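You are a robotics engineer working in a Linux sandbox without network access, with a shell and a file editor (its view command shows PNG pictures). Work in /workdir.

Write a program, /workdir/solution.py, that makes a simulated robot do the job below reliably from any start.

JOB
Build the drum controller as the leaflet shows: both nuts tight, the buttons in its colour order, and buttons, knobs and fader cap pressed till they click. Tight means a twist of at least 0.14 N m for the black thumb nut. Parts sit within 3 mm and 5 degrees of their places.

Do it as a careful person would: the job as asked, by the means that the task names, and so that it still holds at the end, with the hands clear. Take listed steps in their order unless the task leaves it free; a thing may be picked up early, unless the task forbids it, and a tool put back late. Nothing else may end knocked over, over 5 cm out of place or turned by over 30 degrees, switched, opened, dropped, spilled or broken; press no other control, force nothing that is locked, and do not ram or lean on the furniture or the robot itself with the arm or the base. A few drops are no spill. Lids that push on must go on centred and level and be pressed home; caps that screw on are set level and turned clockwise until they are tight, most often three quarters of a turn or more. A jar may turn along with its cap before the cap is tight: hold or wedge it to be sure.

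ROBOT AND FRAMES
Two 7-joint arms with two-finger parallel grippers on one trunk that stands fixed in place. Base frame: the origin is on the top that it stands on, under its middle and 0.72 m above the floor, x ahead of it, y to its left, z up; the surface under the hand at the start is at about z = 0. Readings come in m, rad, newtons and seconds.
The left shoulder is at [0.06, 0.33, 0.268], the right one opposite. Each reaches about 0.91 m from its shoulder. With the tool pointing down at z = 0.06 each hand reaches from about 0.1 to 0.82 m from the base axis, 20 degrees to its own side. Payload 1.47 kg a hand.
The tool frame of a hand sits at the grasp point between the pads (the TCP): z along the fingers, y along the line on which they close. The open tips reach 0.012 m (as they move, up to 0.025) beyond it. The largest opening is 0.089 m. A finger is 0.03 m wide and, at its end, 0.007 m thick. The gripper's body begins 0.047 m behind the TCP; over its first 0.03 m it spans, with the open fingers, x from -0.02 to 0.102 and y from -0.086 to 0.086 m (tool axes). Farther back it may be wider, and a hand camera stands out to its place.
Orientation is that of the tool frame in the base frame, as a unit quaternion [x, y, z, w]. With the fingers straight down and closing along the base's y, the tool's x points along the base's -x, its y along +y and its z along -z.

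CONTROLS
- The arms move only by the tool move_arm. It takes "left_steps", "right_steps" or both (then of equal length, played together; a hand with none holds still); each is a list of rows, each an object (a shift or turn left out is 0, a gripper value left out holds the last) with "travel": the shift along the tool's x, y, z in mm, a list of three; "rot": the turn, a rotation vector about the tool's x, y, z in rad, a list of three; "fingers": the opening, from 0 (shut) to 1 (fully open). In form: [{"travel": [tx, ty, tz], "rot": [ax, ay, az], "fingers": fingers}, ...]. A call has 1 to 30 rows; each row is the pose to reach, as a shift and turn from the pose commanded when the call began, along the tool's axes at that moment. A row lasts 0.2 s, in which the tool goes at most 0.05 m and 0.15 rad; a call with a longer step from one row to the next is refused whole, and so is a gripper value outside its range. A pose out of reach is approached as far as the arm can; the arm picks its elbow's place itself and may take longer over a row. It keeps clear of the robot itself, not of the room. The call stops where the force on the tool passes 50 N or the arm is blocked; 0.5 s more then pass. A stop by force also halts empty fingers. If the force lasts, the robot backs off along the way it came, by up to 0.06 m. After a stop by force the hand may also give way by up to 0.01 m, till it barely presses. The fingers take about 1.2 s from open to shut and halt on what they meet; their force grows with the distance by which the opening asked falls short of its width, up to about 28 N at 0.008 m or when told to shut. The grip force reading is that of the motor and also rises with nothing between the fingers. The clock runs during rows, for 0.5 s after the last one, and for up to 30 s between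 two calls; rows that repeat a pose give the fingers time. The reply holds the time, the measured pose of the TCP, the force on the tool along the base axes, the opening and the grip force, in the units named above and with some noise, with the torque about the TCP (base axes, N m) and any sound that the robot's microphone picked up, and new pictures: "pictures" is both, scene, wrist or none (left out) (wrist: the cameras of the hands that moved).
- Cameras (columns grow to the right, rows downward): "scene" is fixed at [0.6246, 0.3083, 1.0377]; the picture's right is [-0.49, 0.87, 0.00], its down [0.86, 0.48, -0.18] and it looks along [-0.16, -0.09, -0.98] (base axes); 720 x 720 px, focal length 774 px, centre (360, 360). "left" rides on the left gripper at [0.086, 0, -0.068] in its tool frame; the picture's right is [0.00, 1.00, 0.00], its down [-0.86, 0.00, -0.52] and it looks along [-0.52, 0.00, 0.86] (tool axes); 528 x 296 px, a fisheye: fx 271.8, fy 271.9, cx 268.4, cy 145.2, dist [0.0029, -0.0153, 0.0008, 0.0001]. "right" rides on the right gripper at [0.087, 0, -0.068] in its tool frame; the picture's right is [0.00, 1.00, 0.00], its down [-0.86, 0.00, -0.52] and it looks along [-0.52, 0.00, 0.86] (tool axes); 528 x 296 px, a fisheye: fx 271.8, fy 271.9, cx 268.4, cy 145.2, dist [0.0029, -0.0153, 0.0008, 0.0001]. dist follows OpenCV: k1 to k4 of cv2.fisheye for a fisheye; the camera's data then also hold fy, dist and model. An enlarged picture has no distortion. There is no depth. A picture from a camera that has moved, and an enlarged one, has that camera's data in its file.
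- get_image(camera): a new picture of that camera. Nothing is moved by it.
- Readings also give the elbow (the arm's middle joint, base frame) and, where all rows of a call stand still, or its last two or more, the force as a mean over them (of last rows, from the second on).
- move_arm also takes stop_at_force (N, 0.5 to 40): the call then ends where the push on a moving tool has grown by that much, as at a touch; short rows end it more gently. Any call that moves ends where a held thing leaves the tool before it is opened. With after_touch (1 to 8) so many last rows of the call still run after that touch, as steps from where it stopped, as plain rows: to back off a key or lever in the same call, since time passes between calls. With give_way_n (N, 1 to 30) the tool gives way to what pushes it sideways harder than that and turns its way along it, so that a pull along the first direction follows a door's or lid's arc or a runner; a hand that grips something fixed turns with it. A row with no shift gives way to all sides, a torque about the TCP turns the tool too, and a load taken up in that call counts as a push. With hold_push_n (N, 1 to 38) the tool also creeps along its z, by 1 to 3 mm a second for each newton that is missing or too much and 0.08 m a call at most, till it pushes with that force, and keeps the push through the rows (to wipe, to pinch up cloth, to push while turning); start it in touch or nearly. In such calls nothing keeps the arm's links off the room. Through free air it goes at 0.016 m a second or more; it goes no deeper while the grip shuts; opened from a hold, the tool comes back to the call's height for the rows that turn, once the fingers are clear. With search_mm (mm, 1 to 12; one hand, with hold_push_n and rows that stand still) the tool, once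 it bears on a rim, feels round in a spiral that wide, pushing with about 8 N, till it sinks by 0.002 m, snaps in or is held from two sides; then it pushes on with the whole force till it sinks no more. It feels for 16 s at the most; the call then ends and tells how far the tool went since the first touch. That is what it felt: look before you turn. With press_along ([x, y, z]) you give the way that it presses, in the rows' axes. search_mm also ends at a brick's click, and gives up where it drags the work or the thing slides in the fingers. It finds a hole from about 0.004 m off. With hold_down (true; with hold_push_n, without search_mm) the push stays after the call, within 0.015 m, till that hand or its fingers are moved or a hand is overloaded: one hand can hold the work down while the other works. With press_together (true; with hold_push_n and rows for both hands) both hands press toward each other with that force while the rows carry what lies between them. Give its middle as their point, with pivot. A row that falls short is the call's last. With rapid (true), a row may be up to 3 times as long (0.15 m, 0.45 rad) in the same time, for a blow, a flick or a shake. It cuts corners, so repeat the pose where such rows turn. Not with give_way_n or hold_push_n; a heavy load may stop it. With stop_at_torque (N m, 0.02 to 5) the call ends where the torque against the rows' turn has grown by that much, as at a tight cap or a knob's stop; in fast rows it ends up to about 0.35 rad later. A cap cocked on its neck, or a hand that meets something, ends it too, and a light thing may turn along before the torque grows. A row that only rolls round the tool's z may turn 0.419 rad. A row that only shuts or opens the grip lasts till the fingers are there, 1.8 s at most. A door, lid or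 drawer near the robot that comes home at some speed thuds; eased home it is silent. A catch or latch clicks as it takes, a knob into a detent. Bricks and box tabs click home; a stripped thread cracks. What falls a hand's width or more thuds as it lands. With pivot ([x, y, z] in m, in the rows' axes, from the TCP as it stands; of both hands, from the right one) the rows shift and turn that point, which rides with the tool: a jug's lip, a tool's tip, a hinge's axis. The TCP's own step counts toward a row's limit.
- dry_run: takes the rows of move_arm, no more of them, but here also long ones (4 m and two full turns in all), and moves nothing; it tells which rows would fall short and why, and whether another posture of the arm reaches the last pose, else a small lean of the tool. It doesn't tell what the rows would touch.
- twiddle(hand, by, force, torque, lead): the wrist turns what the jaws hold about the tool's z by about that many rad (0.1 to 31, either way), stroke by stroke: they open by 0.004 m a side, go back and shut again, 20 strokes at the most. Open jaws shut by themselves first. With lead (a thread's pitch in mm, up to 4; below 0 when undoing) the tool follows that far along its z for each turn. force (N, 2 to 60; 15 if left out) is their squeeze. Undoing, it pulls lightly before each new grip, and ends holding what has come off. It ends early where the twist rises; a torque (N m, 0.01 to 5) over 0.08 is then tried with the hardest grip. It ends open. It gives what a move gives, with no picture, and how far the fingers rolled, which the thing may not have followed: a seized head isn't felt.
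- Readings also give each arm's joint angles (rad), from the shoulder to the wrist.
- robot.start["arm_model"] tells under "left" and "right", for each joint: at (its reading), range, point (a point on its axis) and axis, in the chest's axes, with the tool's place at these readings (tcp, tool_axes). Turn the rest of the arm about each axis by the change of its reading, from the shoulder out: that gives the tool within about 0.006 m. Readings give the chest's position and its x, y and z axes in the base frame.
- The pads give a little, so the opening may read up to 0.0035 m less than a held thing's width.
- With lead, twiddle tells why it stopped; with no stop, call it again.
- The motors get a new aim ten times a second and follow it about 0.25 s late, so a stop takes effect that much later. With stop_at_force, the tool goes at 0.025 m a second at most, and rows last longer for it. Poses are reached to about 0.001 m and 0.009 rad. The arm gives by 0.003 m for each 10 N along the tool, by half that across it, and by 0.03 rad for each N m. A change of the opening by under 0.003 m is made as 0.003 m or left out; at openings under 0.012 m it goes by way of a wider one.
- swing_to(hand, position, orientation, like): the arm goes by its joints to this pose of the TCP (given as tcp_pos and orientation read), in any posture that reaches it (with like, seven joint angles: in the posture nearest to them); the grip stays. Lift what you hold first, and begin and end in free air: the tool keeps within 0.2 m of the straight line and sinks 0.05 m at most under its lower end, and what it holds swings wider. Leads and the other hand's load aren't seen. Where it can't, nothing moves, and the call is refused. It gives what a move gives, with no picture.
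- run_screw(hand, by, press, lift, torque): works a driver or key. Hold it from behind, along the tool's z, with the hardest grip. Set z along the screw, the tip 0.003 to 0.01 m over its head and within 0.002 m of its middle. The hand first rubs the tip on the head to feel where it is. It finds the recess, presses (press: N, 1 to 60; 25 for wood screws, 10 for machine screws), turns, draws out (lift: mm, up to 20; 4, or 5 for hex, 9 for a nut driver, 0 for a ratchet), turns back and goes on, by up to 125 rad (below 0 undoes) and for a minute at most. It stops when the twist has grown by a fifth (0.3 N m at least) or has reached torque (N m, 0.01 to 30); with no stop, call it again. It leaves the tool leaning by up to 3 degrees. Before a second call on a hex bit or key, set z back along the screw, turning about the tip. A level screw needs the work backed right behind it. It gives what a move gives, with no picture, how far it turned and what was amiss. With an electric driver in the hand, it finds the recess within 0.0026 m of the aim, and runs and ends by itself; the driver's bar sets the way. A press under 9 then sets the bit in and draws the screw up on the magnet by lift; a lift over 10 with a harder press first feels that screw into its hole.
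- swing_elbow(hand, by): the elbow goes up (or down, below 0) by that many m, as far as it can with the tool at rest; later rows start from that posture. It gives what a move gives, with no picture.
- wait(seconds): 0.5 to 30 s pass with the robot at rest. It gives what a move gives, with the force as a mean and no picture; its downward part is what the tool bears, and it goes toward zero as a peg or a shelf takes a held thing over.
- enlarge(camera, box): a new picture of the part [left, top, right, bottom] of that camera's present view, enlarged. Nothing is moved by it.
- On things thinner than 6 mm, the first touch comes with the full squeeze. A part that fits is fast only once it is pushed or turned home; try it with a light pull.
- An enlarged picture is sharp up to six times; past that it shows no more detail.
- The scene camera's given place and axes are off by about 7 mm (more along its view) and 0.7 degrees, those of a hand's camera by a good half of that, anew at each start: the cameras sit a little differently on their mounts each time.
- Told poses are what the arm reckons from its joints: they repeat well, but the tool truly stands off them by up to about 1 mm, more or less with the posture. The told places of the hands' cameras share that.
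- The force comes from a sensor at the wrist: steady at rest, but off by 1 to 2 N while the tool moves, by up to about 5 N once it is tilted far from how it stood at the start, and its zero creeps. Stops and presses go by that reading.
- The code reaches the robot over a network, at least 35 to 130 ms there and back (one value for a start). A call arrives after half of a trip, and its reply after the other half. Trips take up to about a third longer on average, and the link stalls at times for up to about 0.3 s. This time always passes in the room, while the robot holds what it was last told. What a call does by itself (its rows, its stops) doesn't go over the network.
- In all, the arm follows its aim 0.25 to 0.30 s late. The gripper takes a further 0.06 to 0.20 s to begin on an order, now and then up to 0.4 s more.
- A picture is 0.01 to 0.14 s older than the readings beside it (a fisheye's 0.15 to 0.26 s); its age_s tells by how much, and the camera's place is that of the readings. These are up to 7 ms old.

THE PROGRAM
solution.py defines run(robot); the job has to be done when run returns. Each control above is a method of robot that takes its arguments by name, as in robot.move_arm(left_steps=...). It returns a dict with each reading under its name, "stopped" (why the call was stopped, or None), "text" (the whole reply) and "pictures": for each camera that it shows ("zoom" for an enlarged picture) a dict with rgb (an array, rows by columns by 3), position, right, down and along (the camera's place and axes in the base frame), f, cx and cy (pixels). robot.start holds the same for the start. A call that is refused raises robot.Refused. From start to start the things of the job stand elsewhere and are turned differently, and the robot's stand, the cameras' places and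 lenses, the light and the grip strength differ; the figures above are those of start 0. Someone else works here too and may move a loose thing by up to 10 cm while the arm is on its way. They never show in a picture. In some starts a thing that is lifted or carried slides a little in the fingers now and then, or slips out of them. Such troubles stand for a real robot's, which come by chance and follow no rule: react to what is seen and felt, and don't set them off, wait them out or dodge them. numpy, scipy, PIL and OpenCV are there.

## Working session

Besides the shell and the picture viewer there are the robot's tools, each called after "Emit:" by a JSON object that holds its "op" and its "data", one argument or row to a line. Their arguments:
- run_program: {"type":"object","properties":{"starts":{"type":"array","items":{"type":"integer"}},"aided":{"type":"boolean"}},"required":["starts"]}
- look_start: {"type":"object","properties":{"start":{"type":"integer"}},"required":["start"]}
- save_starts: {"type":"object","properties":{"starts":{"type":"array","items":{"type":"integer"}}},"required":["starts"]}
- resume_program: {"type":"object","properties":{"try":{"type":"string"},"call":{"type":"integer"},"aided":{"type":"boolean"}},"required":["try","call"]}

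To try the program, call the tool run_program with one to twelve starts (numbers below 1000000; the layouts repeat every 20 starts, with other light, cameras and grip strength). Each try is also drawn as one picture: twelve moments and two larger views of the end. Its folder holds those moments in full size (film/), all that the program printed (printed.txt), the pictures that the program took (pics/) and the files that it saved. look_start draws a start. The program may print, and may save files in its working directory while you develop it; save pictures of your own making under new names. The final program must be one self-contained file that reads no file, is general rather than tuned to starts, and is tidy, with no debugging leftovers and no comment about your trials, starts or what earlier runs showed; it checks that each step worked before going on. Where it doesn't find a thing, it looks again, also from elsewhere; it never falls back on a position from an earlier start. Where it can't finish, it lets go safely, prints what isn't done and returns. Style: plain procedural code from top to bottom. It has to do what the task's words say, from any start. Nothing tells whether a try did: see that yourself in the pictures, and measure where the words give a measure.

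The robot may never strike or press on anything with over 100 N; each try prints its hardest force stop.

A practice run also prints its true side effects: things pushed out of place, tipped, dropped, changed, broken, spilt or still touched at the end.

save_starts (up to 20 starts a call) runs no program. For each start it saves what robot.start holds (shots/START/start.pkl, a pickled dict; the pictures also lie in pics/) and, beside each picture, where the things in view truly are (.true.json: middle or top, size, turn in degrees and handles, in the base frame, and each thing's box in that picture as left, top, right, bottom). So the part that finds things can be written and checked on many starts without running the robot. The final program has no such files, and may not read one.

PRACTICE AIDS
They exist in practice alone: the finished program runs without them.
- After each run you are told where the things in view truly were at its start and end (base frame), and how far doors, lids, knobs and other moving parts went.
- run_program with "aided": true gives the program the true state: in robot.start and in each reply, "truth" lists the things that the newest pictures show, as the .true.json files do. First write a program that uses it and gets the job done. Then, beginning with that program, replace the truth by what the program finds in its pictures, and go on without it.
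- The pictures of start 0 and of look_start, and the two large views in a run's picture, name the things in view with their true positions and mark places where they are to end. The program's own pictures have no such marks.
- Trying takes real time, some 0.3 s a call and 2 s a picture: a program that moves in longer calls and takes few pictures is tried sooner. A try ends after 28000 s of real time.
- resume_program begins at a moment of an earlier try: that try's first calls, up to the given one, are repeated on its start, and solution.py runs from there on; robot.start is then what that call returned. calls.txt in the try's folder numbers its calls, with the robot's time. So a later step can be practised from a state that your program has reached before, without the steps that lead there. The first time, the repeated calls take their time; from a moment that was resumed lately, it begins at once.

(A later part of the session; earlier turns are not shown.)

Emit:
{"op": "run_program", "data": {
  "starts": [40,41,42,43,44,45,46,47,48,49],
  "aided": true
}}

```text
start 40: the program ran to its end; ended at 1145 s after 579 calls; force stops 0; side effects: none; picture: runs/018_start40/film.png
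truly, at the start (base frame, m): controller case middle [0.51, 0.133, 0.035], turned 175.0 degrees; face plate middle [0.771, 0.11, 0.038], turned 175.0 degrees; black thumb nut middle [0.325, 0.337, 0.011], turned 176.0 degrees; black thumb nut middle [0.352, 0.123, 0.016], turned 65.0 degrees; red drum button middle [0.467, 0.297, 0.024], turned -108.0 degrees; red drum button middle [0.797, 0.262, 0.024], turned -152.0 degrees; yellow drum button middle [0.308, 0.209, 0.024], turned 6.0 degrees; white drum button middle [0.642, 0.274, 0.024], turned 155.0 degrees; blue drum button middle [0.588, 0.287, 0.024], turned 10.0 degrees; green drum button middle [0.384, 0.289, 0.024], turned 21.0 degrees; green drum button middle [0.694, 0.278, 0.024], turned -141.0 degrees; white drum button middle [0.512, 0.267, 0.024], turned 175.0 degrees; orange encoder knob middle [0.208, 0.117, 0.018], turned 126.0 degrees; orange encoder knob middle [0.236, 0.231, 0.018], turned 108.0 degrees; fader cap middle [0.355, 0.04, 0.017], turned -129.0 degrees; leaflet middle [0.387, -0.169, 0.133], turned 169.0 degrees
truly, at the end (base frame, m): controller case middle [0.51, 0.133, 0.035], turned 174.0 degrees; face plate middle [0.51, 0.133, 0.06], turned 174.0 degrees; black thumb nut middle [0.407, 0.095, 0.055], turned -2.0 degrees; black thumb nut middle [0.604, 0.076, 0.055], turned 125.0 degrees; red drum button middle [0.577, 0.17, 0.045], turned 163.0 degrees; red drum button middle [0.535, 0.174, 0.045], turned 174.0 degrees; yellow drum button middle [0.493, 0.179, 0.045], turned 16.0 degrees; white drum button middle [0.452, 0.183, 0.045], turned 147.0 degrees; blue drum button middle [0.573, 0.129, 0.045], turned -76.0 degrees; green drum button middle [0.531, 0.133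, 0.045], turned -53.0 degrees; green drum button middle [0.489, 0.137, 0.045], turned -150.0 degrees; white drum button middle [0.448, 0.141, 0.045], turned 171.0 degrees; orange encoder knob middle [0.565, 0.08, 0.059], turned -154.0 degrees; orange encoder knob middle [0.523, 0.084, 0.059], turned 179.0 degrees; fader cap middle [0.463, 0.089, 0.057], turned -6.0 degrees; blue work board middle [0.557, 0.154, 0.012], turned 175.0 degrees

start 41: the program ran to its end; ended at 1326 s after 659 calls; force stops 0; side effects: none; picture: runs/018_start41/film.png
truly, at the start (base frame, m): controller case middle [0.465, 0.163, 0.035], turned 179.0 degrees; face plate middle [0.727, 0.161, 0.038], turned 179.0 degrees; black thumb nut middle [0.235, 0.294, 0.016], turned 99.0 degrees; black thumb nut middle [0.244, 0.178, 0.016], turned -133.0 degrees; red drum button middle [0.396, 0.297, 0.024], turned 179.0 degrees; red drum button middle [0.738, 0.271, 0.024], turned 113.0 degrees; yellow drum button middle [0.181, 0.329, 0.024], turned -144.0 degrees; white drum button middle [0.531, 0.366, 0.014], turned -173.0 degrees; blue drum button middle [0.585, 0.273, 0.024], turned 66.0 degrees; green drum button middle [0.111, 0.169, 0.015], turned 58.0 degrees; green drum button middle [0.519, 0.284, 0.024], turned 74.0 degrees; white drum button middle [0.756, 0.327, 0.024], turned 163.0 degrees; orange encoder knob middle [0.188, 0.251, 0.018], turned -104.0 degrees; orange encoder knob middle [0.445, 0.303, 0.018], turned 1.0 degrees; fader cap middle [0.334, 0.027, 0.011], turned -34.0 degrees; leaflet middle [0.586, -0.125, 0.133], turned -178.0 degrees
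truly, at the end (base frame, m): controller case middle [0.465, 0.164, 0.035], turned 180.0 degrees; face plate middle [0.465, 0.165, 0.06], turned 180.0 degrees; black thumb nut middle [0.365, 0.117, 0.055], turned 25.0 degrees; black thumb nut middle [0.563, 0.116, 0.055], turned -59.0 degrees; red drum button middle [0.486, 0.209, 0.045], turned 101.0 degrees; red drum button middle [0.528, 0.208, 0.045], turned 23.0 degrees; yellow drum button middle [0.444, 0.209, 0.045], turned -164.0 degrees; white drum button middle [0.402, 0.209, 0.045], turned 124.0 degrees; blue drum button middle [0.528, 0.166, 0.045], turned -33.0 degrees; green drum button middle [0.444, 0.167, 0.045], turned 119.0 degrees; green drum button middle [0.486, 0.167, 0.045], turned -12.0 degrees; white drum button middle [0.402, 0.167, 0.045], turned 157.0 degrees; orange encoder knob middle [0.524, 0.116, 0.059], turned -37.0 degrees; orange encoder knob middle [0.482, 0.116, 0.059], turned 43.0 degrees; fader cap middle [0.422, 0.117, 0.057], turned 0.0 degrees; blue work board middle [0.51, 0.188, 0.012], turned 179.0 degrees

start 42: the program ran to its end; ended at 266 s after 179 calls; force stops 0; side effects: none; picture: runs/018_start42/film.png
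truly, at the start (base frame, m): controller case middle [0.492, 0.13, 0.035], turned -104.0 degrees; face plate middle [0.713, 0.113, 0.038], turned 171.0 degrees; black thumb nut middle [0.149, 0.245, 0.011], turned 81.0 degrees; black thumb nut middle [0.254, 0.153, 0.016], turned -6.0 degrees; red drum button middle [0.264, 0.234, 0.024], turned 117.0 degrees; red drum button middle [0.752, 0.255, 0.024], turned 134.0 degrees; yellow drum button middle [0.322, 0.304, 0.024], turned 19.0 degrees; white drum button middle [0.387, 0.22, 0.024], turned -45.0 degrees; blue drum button middle [0.651, 0.272, 0.024], turned 62.0 degrees; green drum button middle [0.22, 0.3, 0.024], turned -129.0 degrees; green drum button middle [0.517, 0.34, 0.014], turned -176.0 degrees; white drum button middle [0.467, 0.289, 0.024], turned 171.0 degrees; orange encoder knob middle [0.351, 0.162, 0.018], turned -79.0 degrees; orange encoder knob middle [0.263, 0.355, 0.018], turned -179.0 degrees; fader cap middle [0.346, 0.072, 0.017], turned -139.0 degrees; leaflet middle [0.569, -0.16, 0.133], turned 165.0 degrees
truly, at the end (base frame, m): controller case middle [0.492, 0.13, 0.035], turned -104.0 degrees; face plate middle [0.713, 0.113, 0.038], turned 171.0 degrees; black thumb nut middle [0.149, 0.245, 0.011], turned 81.0 degrees; black thumb nut middle [0.254, 0.153, 0.016], turned -6.0 degrees; red drum button middle [0.264, 0.234, 0.024], turned 117.0 degrees; red drum button middle [0.752, 0.255, 0.024], turned 134.0 degrees; yellow drum button middle [0.322, 0.304, 0.024], turned 19.0 degrees; white drum button middle [0.387, 0.22, 0.024], turned -45.0 degrees; blue drum button middle [0.651, 0.272, 0.024], turned 62.0 degrees; green drum button middle [0.22, 0.3, 0.024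], turned -129.0 degrees; green drum button middle [0.517, 0.34, 0.014], turned -176.0 degrees; white drum button middle [0.467, 0.289, 0.024], turned 171.0 degrees; orange encoder knob middle [0.351, 0.162, 0.018], turned -79.0 degrees; orange encoder knob middle [0.263, 0.355, 0.018], turned -179.0 degrees; fader cap middle [0.346, 0.072, 0.017], turned -139.0 degrees; creased tea towel middle [0.693, -0.687, 0.16], its own corners [[0.933, -0.567, 0.16], [0.515, -0.525, 0.16], [0.466, -0.794, 0.162], [0.885, -0.836, 0.16]], 100% lying open
                                                    ~~~~^^^
  File "solution.py", line 1845, in desc
    def desc(p): return '%s %s %s t%d s%.2f %s'%(p.colour,p.shape.name,(middle_of(p)*1e3).round(),tilt_of(p.pose)/DEG,p.score,near_truth(middle_of(p)))
                                                                                                                              ~~~~~~~~~~^^^^^^^^^^^^^^
  File "solution.py", line 1842, in near_truth
    L=[t for t in DEV.truth if t['size'][0]<0.05 and length(np.array(t['centre'])-p)<0.04]
                               ~^^^^^^^^
KeyError: 'size'

start 43: the program ran to its end; ended at 1638 s after 868 calls; force stops 0; side effects: none; picture: runs/018_start43/film.png
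truly, at the start (base frame, m): controller case middle [0.513, 0.127, 0.035], turned 174.0 degrees; face plate middle [0.773, 0.098, 0.038], turned 174.0 degrees; black thumb nut middle [0.335, 0.265, 0.016], turned -47.0 degrees; black thumb nut middle [0.193, 0.22, 0.007], turned 104.0 degrees; red drum button middle [0.479, 0.254, 0.024], turned 0.0 degrees; red drum button middle [0.864, 0.199, 0.024], turned -162.0 degrees; yellow drum button middle [0.217, 0.129, 0.024], turned 165.0 degrees; white drum button middle [0.752, 0.244, 0.024], turned 68.0 degrees; blue drum button middle [0.577, 0.253, 0.024], turned 174.0 degrees; green drum button middle [0.273, 0.183, 0.024], turned -173.0 degrees; green drum button middle [0.68, 0.256, 0.024], turned -10.0 degrees; white drum button middle [0.231, 0.275, 0.024], turned 55.0 degrees; orange encoder knob middle [0.374, 0.182, 0.018], turned -156.0 degrees; orange encoder knob middle [0.27, 0.32, 0.018], turned 110.0 degrees; fader cap middle [0.442, 0.03, 0.017], turned 47.0 degrees; leaflet middle [0.481, -0.151, 0.133], turned -179.0 degrees
truly, at the end (base frame, m): controller case middle [0.513, 0.127, 0.035], turned 174.0 degrees; face plate middle [0.513, 0.126, 0.06], turned 174.0 degrees; black thumb nut middle [0.606, 0.068, 0.055], turned -28.0 degrees; black thumb nut middle [0.409, 0.09, 0.055], turned 104.0 degrees; red drum button middle [0.539, 0.168, 0.045], turned -80.0 degrees; red drum button middle [0.581, 0.163, 0.045], turned -146.0 degrees; yellow drum button middle [0.497, 0.173, 0.045], turned -166.0 degrees; white drum button middle [0.456, 0.177, 0.045], turned 62.0 degrees; blue drum button middle [0.576, 0.121, 0.045], turned 83.0 degrees; green drum button middle [0.535, 0.126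, 0.045], turned 136.0 degrees; green drum button middle [0.493, 0.131, 0.045], turned -14.0 degrees; white drum button middle [0.451, 0.135, 0.045], turned 51.0 degrees; orange encoder knob middle [0.567, 0.072, 0.059], turned -111.0 degrees; orange encoder knob middle [0.526, 0.077, 0.059], turned 156.0 degrees; fader cap middle [0.466, 0.084, 0.057], turned 173.0 degrees; blue work board middle [0.561, 0.146, 0.012], turned 174.0 degrees

start 44: the program ran to its end; ended at 236 s after 162 calls; force stops 0; side effects: none; picture: runs/018_start44/film.png
truly, at the start (base frame, m): controller case middle [0.447, 0.228, 0.035], turned -179.0 degrees; face plate middle [0.709, 0.234, 0.038], turned -179.0 degrees; black thumb nut middle [0.168, 0.351, 0.016], turned 179.0 degrees; black thumb nut middle [0.245, 0.387, 0.016], turned 121.0 degrees; red drum button middle [0.63, 0.35, 0.024], turned 0.0 degrees; red drum button middle [0.599, 0.424, 0.014], turned 3.0 degrees; yellow drum button middle [0.321, 0.357, 0.024], turned 97.0 degrees; white drum button middle [0.518, 0.339, 0.024], turned -143.0 degrees; blue drum button middle [0.313, 0.419, 0.014], turned -143.0 degrees; green drum button middle [0.403, 0.431, 0.014], turned 142.0 degrees; green drum button middle [0.676, 0.432, 0.014], turned -170.0 degrees; white drum button middle [0.237, 0.242, 0.024], turned 5.0 degrees; orange encoder knob middle [0.214, 0.329, 0.018], turned -87.0 degrees; orange encoder knob middle [0.174, 0.19, 0.018], turned 66.0 degrees; fader cap middle [0.318, 0.123, 0.017], turned 43.0 degrees; leaflet middle [0.544, -0.064, 0.133], turned -177.0 degrees
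truly, at the end (base frame, m): controller case middle [0.447, 0.228, 0.035], turned -179.0 degrees; face plate middle [0.709, 0.234, 0.038], turned -179.0 degrees; black thumb nut middle [0.168, 0.351, 0.016], turned 179.0 degrees; black thumb nut middle [0.245, 0.387, 0.016], turned 121.0 degrees; red drum button middle [0.63, 0.35, 0.024], turned 0.0 degrees; red drum button middle [0.599, 0.424, 0.014], turned 3.0 degrees; yellow drum button middle [0.321, 0.357, 0.024], turned 97.0 degrees; white drum button middle [0.518, 0.339, 0.024], turned -143.0 degrees; blue drum button middle [0.313, 0.419, 0.014], turned -143.0 degrees; green drum button middle [0.403, 0.431, 0.014], turned 142.0 degrees; green drum button middle [0.676, 0.432, 0.014], turned -170.0 degrees; white drum button middle [0.237, 0.242, 0.024], turned 5.0 degrees; orange encoder knob middle [0.214, 0.329, 0.018], turned -87.0 degrees; orange encoder knob middle [0.174, 0.19, 0.018], turned 66.0 degrees; fader cap middle [0.318, 0.123, 0.017], turned 43.0 degrees; creased tea towel middle [0.807, -0.549, 0.16], its own corners [[1.02, -0.384, 0.16], [0.601, -0.425, 0.16], [0.606, -0.698, 0.162], [1.025, -0.657, 0.16]], 100% lying open
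                                                    ~~~~^^^
  File "solution.py", line 1845, in desc
    def desc(p): return '%s %s %s t%d s%.2f %s'%(p.colour,p.shape.name,(middle_of(p)*1e3).round(),tilt_of(p.pose)/DEG,p.score,near_truth(middle_of(p)))
                                                                                                                              ~~~~~~~~~~^^^^^^^^^^^^^^
  File "solution.py", line 1842, in near_truth
    L=[t for t in DEV.truth if t['size'][0]<0.05 and length(np.array(t['centre'])-p)<0.04]
                               ~^^^^^^^^
KeyError: 'size'

start 45: the program ran to its end; ended at 242 s after 165 calls; force stops 0; side effects: pad plate is still touched; picture: runs/018_start45/film.png
truly, at the start (base frame, m): controller case middle [0.492, 0.161, 0.035], turned 177.0 degrees; face plate middle [0.753, 0.15, 0.038], turned 177.0 degrees; black thumb nut middle [0.287, 0.268, 0.016], turned 119.0 degrees; black thumb nut middle [0.229, 0.169, 0.016], turned 35.0 degrees; red drum button middle [0.309, 0.15, 0.024], turned -59.0 degrees; red drum button middle [0.77, 0.257, 0.024], turned -94.0 degrees; yellow drum button middle [0.211, 0.245, 0.024], turned 76.0 degrees; white drum button middle [0.558, 0.279, 0.024], turned 180.0 degrees; blue drum button middle [0.438, 0.363, 0.014], turned 108.0 degrees; green drum button middle [0.217, 0.293, 0.024], turned -174.0 degrees; green drum button middle [0.618, 0.36, 0.014], turned 167.0 degrees; white drum button middle [0.664, 0.352, 0.014], turned -168.0 degrees; orange encoder knob middle [0.327, 0.228, 0.018], turned 165.0 degrees; orange encoder knob middle [0.403, 0.354, 0.01], turned 1.0 degrees; fader cap middle [0.427, 0.053, 0.017], turned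 -105.0 degrees; leaflet middle [0.492, -0.129, 0.133], turned 163.0 degrees
truly, at the end (base frame, m): controller case middle [0.492, 0.161, 0.035], turned 177.0 degrees; face plate middle [0.492, 0.163, 0.073], turned 178.0 degrees; black thumb nut middle [0.287, 0.268, 0.016], turned 119.0 degrees; black thumb nut middle [0.229, 0.169, 0.016], turned 35.0 degrees; red drum button middle [0.309, 0.15, 0.024], turned -59.0 degrees; red drum button middle [0.77, 0.257, 0.024], turned -94.0 degrees; yellow drum button middle [0.211, 0.245, 0.024], turned 76.0 degrees; white drum button middle [0.558, 0.279, 0.024], turned 180.0 degrees; blue drum button middle [0.438, 0.363, 0.014], turned 108.0 degrees; green drum button middle [0.217, 0.293, 0.024], turned -174.0 degrees; green drum button middle [0.618, 0.36, 0.014], turned 167.0 degrees; white drum button middle [0.664, 0.352, 0.014], turned -168.0 degrees; orange encoder knob middle [0.327, 0.228, 0.018], turned 165.0 degrees; orange encoder knob middle [0.403, 0.354, 0.01], turned 1.0 degrees; fader cap middle [0.427, 0.053, 0.017], turned -105.0 degrees; blue work board middle [0.538, 0.184, 0.012], turned 177.0 degrees
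Traceback (most recent call last):
  File "solution.py", line 1887, in run
    try: _run(Spy(robot))
         ~~~~^^^^^^^^^^^^
  File "solution.py", line 1808, in run
    lay_plate(job)
    ~~~~~~~~~^^^^^
  File "solution.py", line 1854, in g
    try: r=f(*a,**k)
           ~^^^^^^^^
  File "solution.py", line 1629, in lay_plate
    plate = look_at_held_plate(job, grip)
  File "solution.py", line 1588, in look_at_held_plate
    raise Trouble("the face plate was not seen well in the hand")
<run_path>.Trouble: the face plate was not seen well in the hand

start 46: the program ran to its end; ended at 1290 s after 654 calls; force stops 0; side effects: none; picture: runs/018_start46/film.png
truly, at the start (base frame, m): controller case middle [0.469, 0.222, 0.035], turned -175.0 degrees; face plate middle [0.73, 0.245, 0.038], turned -175.0 degrees; black thumb nut middle [0.207, 0.195, 0.016], turned 27.0 degrees; black thumb nut middle [0.177, 0.33, 0.016], turned -146.0 degrees; red drum button middle [0.381, 0.406, 0.014], turned -165.0 degrees; red drum button middle [0.671, 0.357, 0.024], turned -170.0 degrees; yellow drum button middle [0.298, 0.215, 0.024], turned 99.0 degrees; white drum button middle [0.589, 0.338, 0.024], turned 82.0 degrees; blue drum button middle [0.707, 0.41, 0.024], turned -78.0 degrees; green drum button middle [0.181, 0.271, 0.024], turned -155.0 degrees; green drum button middle [0.741, 0.355, 0.024], turned -139.0 degrees; white drum button middle [0.532, 0.424, 0.014], turned -26.0 degrees; orange encoder knob middle [0.226, 0.299, 0.018], turned -33.0 degrees; orange encoder knob middle [0.24, 0.262, 0.018], turned -98.0 degrees; fader cap middle [0.401, 0.104, 0.017], turned -132.0 degrees; leaflet middle [0.518, -0.048, 0.133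], turned -167.0 degrees
truly, at the end (base frame, m): controller case middle [0.469, 0.222, 0.035], turned -175.0 degrees; face plate middle [0.469, 0.223, 0.06], turned -175.0 degrees; black thumb nut middle [0.572, 0.183, 0.055], turned 106.0 degrees; black thumb nut middle [0.375, 0.166, 0.055], turned -159.0 degrees; red drum button middle [0.487, 0.268, 0.045], turned 23.0 degrees; red drum button middle [0.529, 0.272, 0.045], turned 106.0 degrees; yellow drum button middle [0.445, 0.265, 0.045], turned 117.0 degrees; white drum button middle [0.407, 0.22, 0.045], turned 54.0 degrees; blue drum button middle [0.532, 0.23, 0.045], turned -175.0 degrees; green drum button middle [0.448, 0.223, 0.045], turned -112.0 degrees; green drum button middle [0.49, 0.226, 0.045], turned 145.0 degrees; white drum button middle [0.403, 0.262, 0.045], turned 159.0 degrees; orange encoder knob middle [0.491, 0.176, 0.059], turned 3.0 degrees; orange encoder knob middle [0.533, 0.179, 0.059], turned -1.0 degrees; fader cap middle [0.431, 0.171, 0.057], turned -178.0 degrees; blue work board middle [0.512, 0.251, 0.012], turned -175.0 degrees

start 47: the program ran to its end; ended at 215 s after 142 calls; force stops 0; side effects: none; picture: runs/018_start47/film.png
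truly, at the start (base frame, m): controller case middle [0.489, 0.215, 0.035], turned -175.0 degrees; face plate middle [0.75, 0.237, 0.038], turned -175.0 degrees; black thumb nut middle [0.314, 0.255, 0.016], turned -175.0 degrees; black thumb nut middle [0.155, 0.229, 0.007], turned -150.0 degrees; red drum button middle [0.318, 0.206, 0.024], turned -127.0 degrees; red drum button middle [0.753, 0.405, 0.024], turned 107.0 degrees; yellow drum button middle [0.251, 0.354, 0.024], turned 54.0 degrees; white drum button middle [0.468, 0.384, 0.024], turned 156.0 degrees; blue drum button middle [0.292, 0.296, 0.024], turned 94.0 degrees; green drum button middle [0.409, 0.409, 0.014], turned 12.0 degrees; green drum button middle [0.77, 0.349, 0.024], turned -128.0 degrees; white drum button middle [0.644, 0.368, 0.024], turned 145.0 degrees; orange encoder knob middle [0.512, 0.407, 0.009], turned 97.0 degrees; orange encoder knob middle [0.238, 0.17, 0.018], turned -25.0 degrees; fader cap middle [0.354, 0.097, 0.017], turned -113.0 degrees; leaflet middle [0.616, -0.057, 0.133], turned -170.0 degrees
truly, at the end (base frame, m): controller case middle [0.489, 0.215, 0.035], turned -175.0 degrees; face plate middle [0.75, 0.237, 0.038], turned -175.0 degrees; black thumb nut middle [0.314, 0.255, 0.016], turned -175.0 degrees; black thumb nut middle [0.155, 0.229, 0.007], turned -150.0 degrees; red drum button middle [0.318, 0.206, 0.024], turned -127.0 degrees; red drum button middle [0.753, 0.405, 0.024], turned 107.0 degrees; yellow drum button middle [0.251, 0.354, 0.024], turned 54.0 degrees; white drum button middle [0.468, 0.384, 0.024], turned 156.0 degrees; blue drum button middle [0.292, 0.296, 0.024], turned 94.0 degrees; green drum button middle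 [0.409, 0.409, 0.014], turned 12.0 degrees; green drum button middle [0.77, 0.349, 0.024], turned -128.0 degrees; white drum button middle [0.644, 0.368, 0.024], turned 145.0 degrees; orange encoder knob middle [0.512, 0.407, 0.009], turned 97.0 degrees; orange encoder knob middle [0.238, 0.17, 0.018], turned -25.0 degrees; fader cap middle [0.354, 0.097, 0.017], turned -113.0 degrees; creased tea towel middle [0.84, -0.563, 0.16], its own corners [[1.053, -0.399, 0.16], [0.634, -0.44, 0.16], [0.639, -0.712, 0.162], [1.058, -0.672, 0.16]], 100% lying open
                                                    ~~~~^^^
  File "solution.py", line 1845, in desc
    def desc(p): return '%s %s %s t%d s%.2f %s'%(p.colour,p.shape.name,(middle_of(p)*1e3).round(),tilt_of(p.pose)/DEG,p.score,near_truth(middle_of(p)))
                                                                                                                              ~~~~~~~~~~^^^^^^^^^^^^^^
  File "solution.py", line 1842, in near_truth
    L=[t for t in DEV.truth if t['size'][0]<0.05 and length(np.array(t['centre'])-p)<0.04]
                               ~^^^^^^^^
KeyError: 'size'

start 48: the program ran to its end; ended at 1402 s after 714 calls; force stops 0; side effects: none; picture: runs/018_start48/film.png
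truly, at the start (base frame, m): controller case middle [0.524, 0.14, 0.035], turned 172.0 degrees; face plate middle [0.783, 0.103, 0.038], turned 172.0 degrees; black thumb nut middle [0.277, 0.315, 0.016], turned -132.0 degrees; black thumb nut middle [0.48, 0.338, 0.011], turned 175.0 degrees; red drum button middle [0.393, 0.312, 0.024], turned 77.0 degrees; red drum button middle [0.808, 0.217, 0.024], turned -119.0 degrees; yellow drum button middle [0.258, 0.146, 0.024], turned -5.0 degrees; white drum button middle [0.647, 0.243, 0.024], turned 103.0 degrees; blue drum button middle [0.604, 0.281, 0.024], turned 175.0 degrees; green drum button middle [0.723, 0.318, 0.014], turned 172.0 degrees; green drum button middle [0.868, 0.26, 0.024], turned -89.0 degrees; white drum button middle [0.546, 0.3, 0.024], turned 170.0 degrees; orange encoder knob middle [0.369, 0.26, 0.018], turned 61.0 degrees; orange encoder knob middle [0.344, 0.2, 0.018], turned -145.0 degrees; fader cap middle [0.445, 0.048, 0.017], turned -81.0 degrees; leaflet middle [0.442, -0.151, 0.133], turned 168.0 degrees
truly, at the end (base frame, m): controller case middle [0.524, 0.141, 0.035], turned 172.0 degrees; face plate middle [0.524, 0.141, 0.06], turned 172.0 degrees; black thumb nut middle [0.615, 0.079, 0.055], turned -122.0 degrees; black thumb nut middle [0.419, 0.107, 0.055], turned 159.0 degrees; red drum button middle [0.593, 0.175, 0.045], turned -17.0 degrees; red drum button middle [0.551, 0.181, 0.045], turned -162.0 degrees; yellow drum button middle [0.509, 0.187, 0.045], turned 23.0 degrees; white drum button middle [0.468, 0.193, 0.045], turned 72.0 degrees; blue drum button middle [0.587, 0.134, 0.045], turned 88.0 degrees; green drum button middle [0.504, 0.145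, 0.045], turned 70.0 degrees; green drum button middle [0.545, 0.14, 0.045], turned 87.0 degrees; white drum button middle [0.462, 0.151, 0.045], turned 159.0 degrees; orange encoder knob middle [0.392, 0.196, 0.018], turned 67.0 degrees; orange encoder knob middle [0.344, 0.2, 0.018], turned -145.0 degrees; fader cap middle [0.445, 0.048, 0.017], turned -81.0 degrees; creased tea towel middle [0.743, -0.693, 0.16], its own corners [[0.978, -0.565, 0.16], [0.559, -0.539, 0.16], [0.52, -0.808, 0.162], [0.94, -0.835, 0.16]], 100% lying open
Mishap: the knob is no longer where it was.
                                                    ~~~~^^^
  File "solution.py", line 1845, in desc
    def desc(p): return '%s %s %s t%d s%.2f %s'%(p.colour,p.shape.name,(middle_of(p)*1e3).round(),tilt_of(p.pose)/DEG,p.score,near_truth(middle_of(p)))
                                                                                                                              ~~~~~~~~~~^^^^^^^^^^^^^^
  File "solution.py", line 1842, in near_truth
    L=[t for t in DEV.truth if t['size'][0]<0.05 and length(np.array(t['centre'])-p)<0.04]
                               ~^^^^^^^^
KeyError: 'size'

start 49: the program ran to its end; ended at 1328 s after 624 calls; force stops 0; side effects: none; picture: runs/018_start49/film.png
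truly, at the start (base frame, m): controller case middle [0.506, 0.118, 0.035], turned 174.0 degrees; face plate middle [0.767, 0.089, 0.038], turned 174.0 degrees; black thumb nut middle [0.215, 0.099, 0.016], turned -38.0 degrees; black thumb nut middle [0.375, 0.258, 0.016], turned 96.0 degrees; red drum button middle [0.459, 0.318, 0.014], turned -21.0 degrees; red drum button middle [0.818, 0.219, 0.024], turned -106.0 degrees; yellow drum button middle [0.226, 0.272, 0.024], turned -155.0 degrees; white drum button middle [0.726, 0.241, 0.024], turned 162.0 degrees; blue drum button middle [0.24, 0.207, 0.024], turned -110.0 degrees; green drum button middle [0.335, 0.192, 0.024], turned 14.0 degrees; green drum button middle [0.41, 0.296, 0.024], turned -105.0 degrees; white drum button middle [0.637, 0.226, 0.024], turned 78.0 degrees; orange encoder knob middle [0.284, 0.341, 0.01], turned -179.0 degrees; orange encoder knob middle [0.239, 0.141, 0.018], turned 144.0 degrees; fader cap middle [0.287, 0.093, 0.017], turned 134.0 degrees; leaflet middle [0.448, -0.16, 0.133], turned 176.0 degrees
truly, at the end (base frame, m): controller case middle [0.506, 0.118, 0.035], turned 173.0 degrees; face plate middle [0.506, 0.119, 0.06], turned 173.0 degrees; black thumb nut middle [0.598, 0.059, 0.055], turned 21.0 degrees; black thumb nut middle [0.402, 0.083, 0.055], turned 68.0 degrees; red drum button middle [0.532, 0.16, 0.045], turned 115.0 degrees; red drum button middle [0.574, 0.155, 0.045], turned -109.0 degrees; yellow drum button middle [0.491, 0.165, 0.045], turned -138.0 degrees; white drum button middle [0.444, 0.128, 0.045], turned 151.0 degrees; blue drum button middle [0.569, 0.113, 0.045], turned -176.0 degrees; green drum button middle [0.527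, 0.118, 0.045], turned -47.0 degrees; green drum button middle [0.486, 0.123, 0.045], turned -123.0 degrees; white drum button middle [0.449, 0.17, 0.045], turned 75.0 degrees; orange encoder knob middle [0.518, 0.069, 0.059], turned 89.0 degrees; orange encoder knob middle [0.559, 0.064, 0.059], turned -139.0 degrees; fader cap middle [0.458, 0.076, 0.057], turned 173.0 degrees; blue work board middle [0.554, 0.138, 0.012], turned 174.0 degrees
```

```bash
cd /workdir && cat build.sh && cat sub.py && wc -l src/*.py exp/*.py && ls runs | tail -20
```

```text
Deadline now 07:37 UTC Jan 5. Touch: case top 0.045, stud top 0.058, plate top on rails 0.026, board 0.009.
Stud d6 x13 (tip d4), shaft d6 x15 (tip d4), lever 8x3 x13 at X=42. Plate 3 thick; stud hole d6.8; handle legs (+-99; 4,-56) d8 foot d11, top 27.5; rails X=+-62, 10 wide.
Button body d24 z0-18, flange d29 18-20.5, cap d23 to 30.5 (top d20). Nut boss d13.5x4 + disc d22x10, hole d6.4. Knob d20x17 (top d17.4).
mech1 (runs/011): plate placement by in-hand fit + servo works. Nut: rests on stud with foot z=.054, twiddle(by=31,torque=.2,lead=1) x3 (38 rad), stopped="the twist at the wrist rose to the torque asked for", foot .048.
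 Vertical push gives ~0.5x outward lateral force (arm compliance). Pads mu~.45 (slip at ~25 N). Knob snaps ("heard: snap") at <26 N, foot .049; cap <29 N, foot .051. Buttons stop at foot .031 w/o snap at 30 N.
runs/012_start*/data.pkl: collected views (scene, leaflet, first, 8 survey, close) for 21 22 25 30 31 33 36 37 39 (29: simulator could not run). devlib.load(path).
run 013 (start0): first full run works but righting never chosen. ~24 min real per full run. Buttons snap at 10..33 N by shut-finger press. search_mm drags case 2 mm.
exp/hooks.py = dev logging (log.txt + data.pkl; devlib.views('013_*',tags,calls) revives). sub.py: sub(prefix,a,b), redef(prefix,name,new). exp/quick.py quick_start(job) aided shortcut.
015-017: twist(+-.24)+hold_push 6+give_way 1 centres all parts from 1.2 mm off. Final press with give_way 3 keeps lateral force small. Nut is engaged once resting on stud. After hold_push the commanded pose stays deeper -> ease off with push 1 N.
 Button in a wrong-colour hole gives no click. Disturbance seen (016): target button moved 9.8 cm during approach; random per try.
#!/bin/bash
cd /workdir; cat src/*.py "$@" > solution.py; python3 -m py_compile solution.py
def sub(f,a,b):
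    f=f if f.startswith(('/','exp')) else __import__('glob').glob('/workdir/src/'+f+'*')[0]
    s=open(f).read(); assert s.count(a)==1,(f,a,s.count(a)); open(f,'w').write(s.replace(a,b))
def redef(f,name,new):
    """replace a top-level function by name"""
    import re
    f=f if f.startswith(('/','exp')) else __import__('glob').glob('/workdir/src/'+f+'*')[0]
    s=open(f).read(); m=re.search(r'^def '+name+r'\(.*?(?=^\S|\Z)',s.replace('\n)','\n '),re.S|re.M); assert m,name
    open(f,'w').write(s[:m.start()]+(new.strip('\n')+'\n\n\n' if new else '')+s[m.end():])
    65 src/10_head.py
    65 src/20_geometry.py
   156 src/30_arm.py
    51 src/35_world.py
   120 src/40_motion.py
   193 src/50_camera.py
    37 src/55_colour.py
   206 src/60_assembly.py
   277 src/70_parts.py
   166 src/75_grasp.py
   104 src/80_stock.py
   139 src/82_handling.py
   194 src/85_steps.py
    41 src/90_run.py
    36 exp/collect.py
     4 exp/dev0.py
    28 exp/e1.py
    39 exp/e2.py
    36 exp/e3.py
    14 exp/g1.py
    42 exp/geo1.py
    29 exp/geo2.py
    13 exp/geo3.py
    10 exp/geo4.py
    20 exp/geo5.py
    76 exp/hooks.py
    62 exp/lib0.py
    42 exp/measure.py
    83 exp/mech1.py
    32 exp/mech2.py
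    14 exp/odd.py
    13 exp/quick.py
    13 exp/v1.py
    31 exp/v2.py
    11 exp/v3.py
    18 exp/v4.py
    15 exp/v5.py
    24 exp/v6.py
    63 exp/v7.py
  2582 total
012_start37
012_start39
013_start0
014_start0
014_start20
015_start20
015_start3
016_start20
017_start20
017_start3
018_start40
018_start41
018_start42
018_start43
018_start44
018_start45
018_start46
018_start47
018_start48
018_start49
```

```bash
cd /workdir && cat src/10_head.py src/20_geometry.py src/35_world.py
```

```text
"""Builds the drum controller: face plate, thumb nuts, buttons, knobs and fader cap.

Lengths are in metres and angles in radians. A pose is a 4 x 4 matrix. The frame of the case
and of the face plate has x along the long side and y toward the knobs. The frame of a small
part has its origin in the middle of its foot and z toward its top. The left hand does the work.
"""
from collections import Counter
from types import SimpleNamespace

import cv2
import numpy as np
from scipy import ndimage
from scipy.optimize import least_squares
from scipy.spatial.transform import Rotation

MM = 0.001
DEG = np.pi / 180
UP = np.array([0.0, 0.0, 1.0])

# The work board, the case and the face plate.
BOARD_HALF = (0.35, 0.15)
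BOARD_RIM = 0.004
BOARD_TOP = 0.009
CASE_HALF = (0.115, 0.075)
CASE_TOP = 0.045
CIRCUIT_TOP = 0.0253
PLATE_HALF = (0.113, 0.073)
PLATE_THICK = 0.003
PLATE_TOP = CASE_TOP + PLATE_THICK
SLOT_HALF = (0.026, 0.0025)
HANDLE_X = 0.099
HANDLE_WIDTH = 0.008
RAIL_TOP = 0.023
RAILS_X = (-0.281, -0.155)
LEAFLET_LEAN = 36 * DEG
LEAFLET_WIDTH = 0.42
TABLE_EDGE = -0.188
BUTTON_HOLES = np.array([(x, y) for y in (-2, -44) for x in (-63, -21, 21, 63)]) * MM
STUDS = np.array([(-99, 48), (99, 48)]) * MM
SHAFTS = np.array([(-60, 48), (-18, 48)]) * MM
LEVER = np.array([42, 48]) * MM

# The hand.
FULL_OPENING = 0.089
SPARE_OPENING = 0.01

# Fitting outlines: a clear edge in levels per pixel, and the leeway of a thing that stands level.
EDGE_STRENGTH = 4.0
EDGE_BLEED = 0.2 * MM
LEVEL = np.array([0.01, 0.01, 0, 0, 0, 0.2])
NEAR_LEVEL = np.array([0.01, 0.01, 0.0005, 0, 0, 0.2])
LOOSE = np.array([0.003, 0.003, 0.002, 0.15, 0.15, 0.15])
HELD_PLATE = np.array([0.003, 0.003, 0.003, 0.05, 0.05, 0.05])
IN_FINGERS = np.array([0.001, 0.0003, 0.0003, 0.003, 0.03, 0.003])

# Places on the board over which the hand's camera looks for parts.
STATIONS = [(-0.28, -0.11), (-0.28, 0.09), (-0.08, 0.09), (-0.08, -0.11),
            (0.12, -0.11), (0.12, 0.09), (0.32, 0.09), (0.32, -0.11)]
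OTHER_STATIONS = [(x * side, 0.15 * side) for side in (1, -1) for x in (0.42, 0.21, 0, -0.21, -0.42)]


class Trouble(Exception):
    """A step did not work; the message tells what was amiss."""


# ---------------------------------------------------------------- geometry

def pose_of(position=(0, 0, 0), axes=np.eye(3)):
    pose = np.eye(4)
    pose[:3, :3] = axes
    pose[:3, 3] = position
    return pose


def turn(x=0.0, y=0.0, z=0.0):
    """The pose that turns by this rotation vector."""
    return pose_of(axes=cv2.Rodrigues(np.array([x, y, z], float))[0])


def shift(x=0.0, y=0.0, z=0.0):
    return pose_of((x, y, z))


def level_pose(x, y, z, yaw):
    return shift(x, y, z) @ turn(z=yaw)


def yaw_of(pose):
    return np.arctan2(pose[1, 0], pose[0, 0])


def inverse(pose):
    return np.linalg.inv(pose)


def placed(pose, points):
    """Points of a frame, in the frame in which its pose is given."""
    return np.asarray(points) @ pose[:3, :3].T + pose[:3, 3]


def at_height(points, z):
    points = np.asarray(points, float)
    return np.concatenate([points, np.full(points.shape[:-1] + (1,), z)], -1)


def length(vectors):
    return np.linalg.norm(vectors, axis=-1)


def unit(vectors):
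    return vectors / np.maximum(length(vectors), 1e-12)[..., None]


def rotation_vector(axes):
    return Rotation.from_matrix(axes).as_rotvec()


def angles(count):
    return np.arange(count) * 2 * np.pi / count


def circle(count):
    return np.stack([np.cos(angles(count)), np.sin(angles(count))], 1)


def hand_down(yaw, lean=0.0):
    """A hand that points down with its camera toward yaw, its fingers leaning that way."""
    return turn(z=yaw) @ turn(x=np.pi) @ turn(y=lean)


def plate_solids(plate):
    return [box(plate, (*np.negative(PLATE_HALF), -PLATE_THICK), (*PLATE_HALF, 0))] + handle_solids(plate)


def handle_solids(plate):
    return [box(plate, (x - 0.0045, -0.061, 0), (x + 0.0045, 0.009, 0.028)) for x in (-HANDLE_X, HANDLE_X)]


def pin_solids(case):
    return [cylinder(case @ shift(*pin), 0.004, 0, 0.015) for pin in (*STUDS, *SHAFTS, LEVER)]


def large_solids(job):
    """The space behind the robot, its trunk, the arm's column, the leaflet, case and plate."""
    column = shift(*job.arm.point[0, :2])
    solids = [box(np.eye(4), (-2, -2, 0), (-0.2, 2, 2)),
              cylinder(np.eye(4), 0.07, 0, 1),
              cylinder(column, 0.065, 0, 0.02),
              cylinder(column, 0.052, 0, 0.16),
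              cylinder(column, 0.068, 0.16, 0.34)]
    if job.leaflet is not None:
        solids.append(job.leaflet)
    if job.case is not None:
        solids.append(box(job.case, (*np.negative(CASE_HALF), -0.04), (*CASE_HALF, 0)))
        solids += pin_solids(job.case)
    if job.plate is not None:
        solids += plate_solids(job.plate)
    return solids


def leaflet_solid(foot, left, right):
    return box(foot @ turn(x=-LEAFLET_LEAN), (left, 0, 0), (right, 0.3, 0.335))


def rail_solids(job):
    return [box(job.board, (x - 0.007, -0.05, 0), (x + 0.007, 0.1, RAIL_TOP - BOARD_TOP)) for x in RAILS_X]


def supports(job):
    """The table, the board with its rails, and the large things."""
    solids = [box(np.eye(4), (-2, -2, -1), (2, 2, 0))] + large_solids(job)
    if job.board is not None:
        solids += [box(job.board, (*np.negative(BOARD_HALF), -0.03), (*BOARD_HALF, 0))] + rail_solids(job)
    return solids


def obstacles(job, without=None):
    """Everything known to stand in the hand's way, but for one part."""
    return supports(job) + part_solids(part for part in job.parts + job.fitted if part is not without)
```

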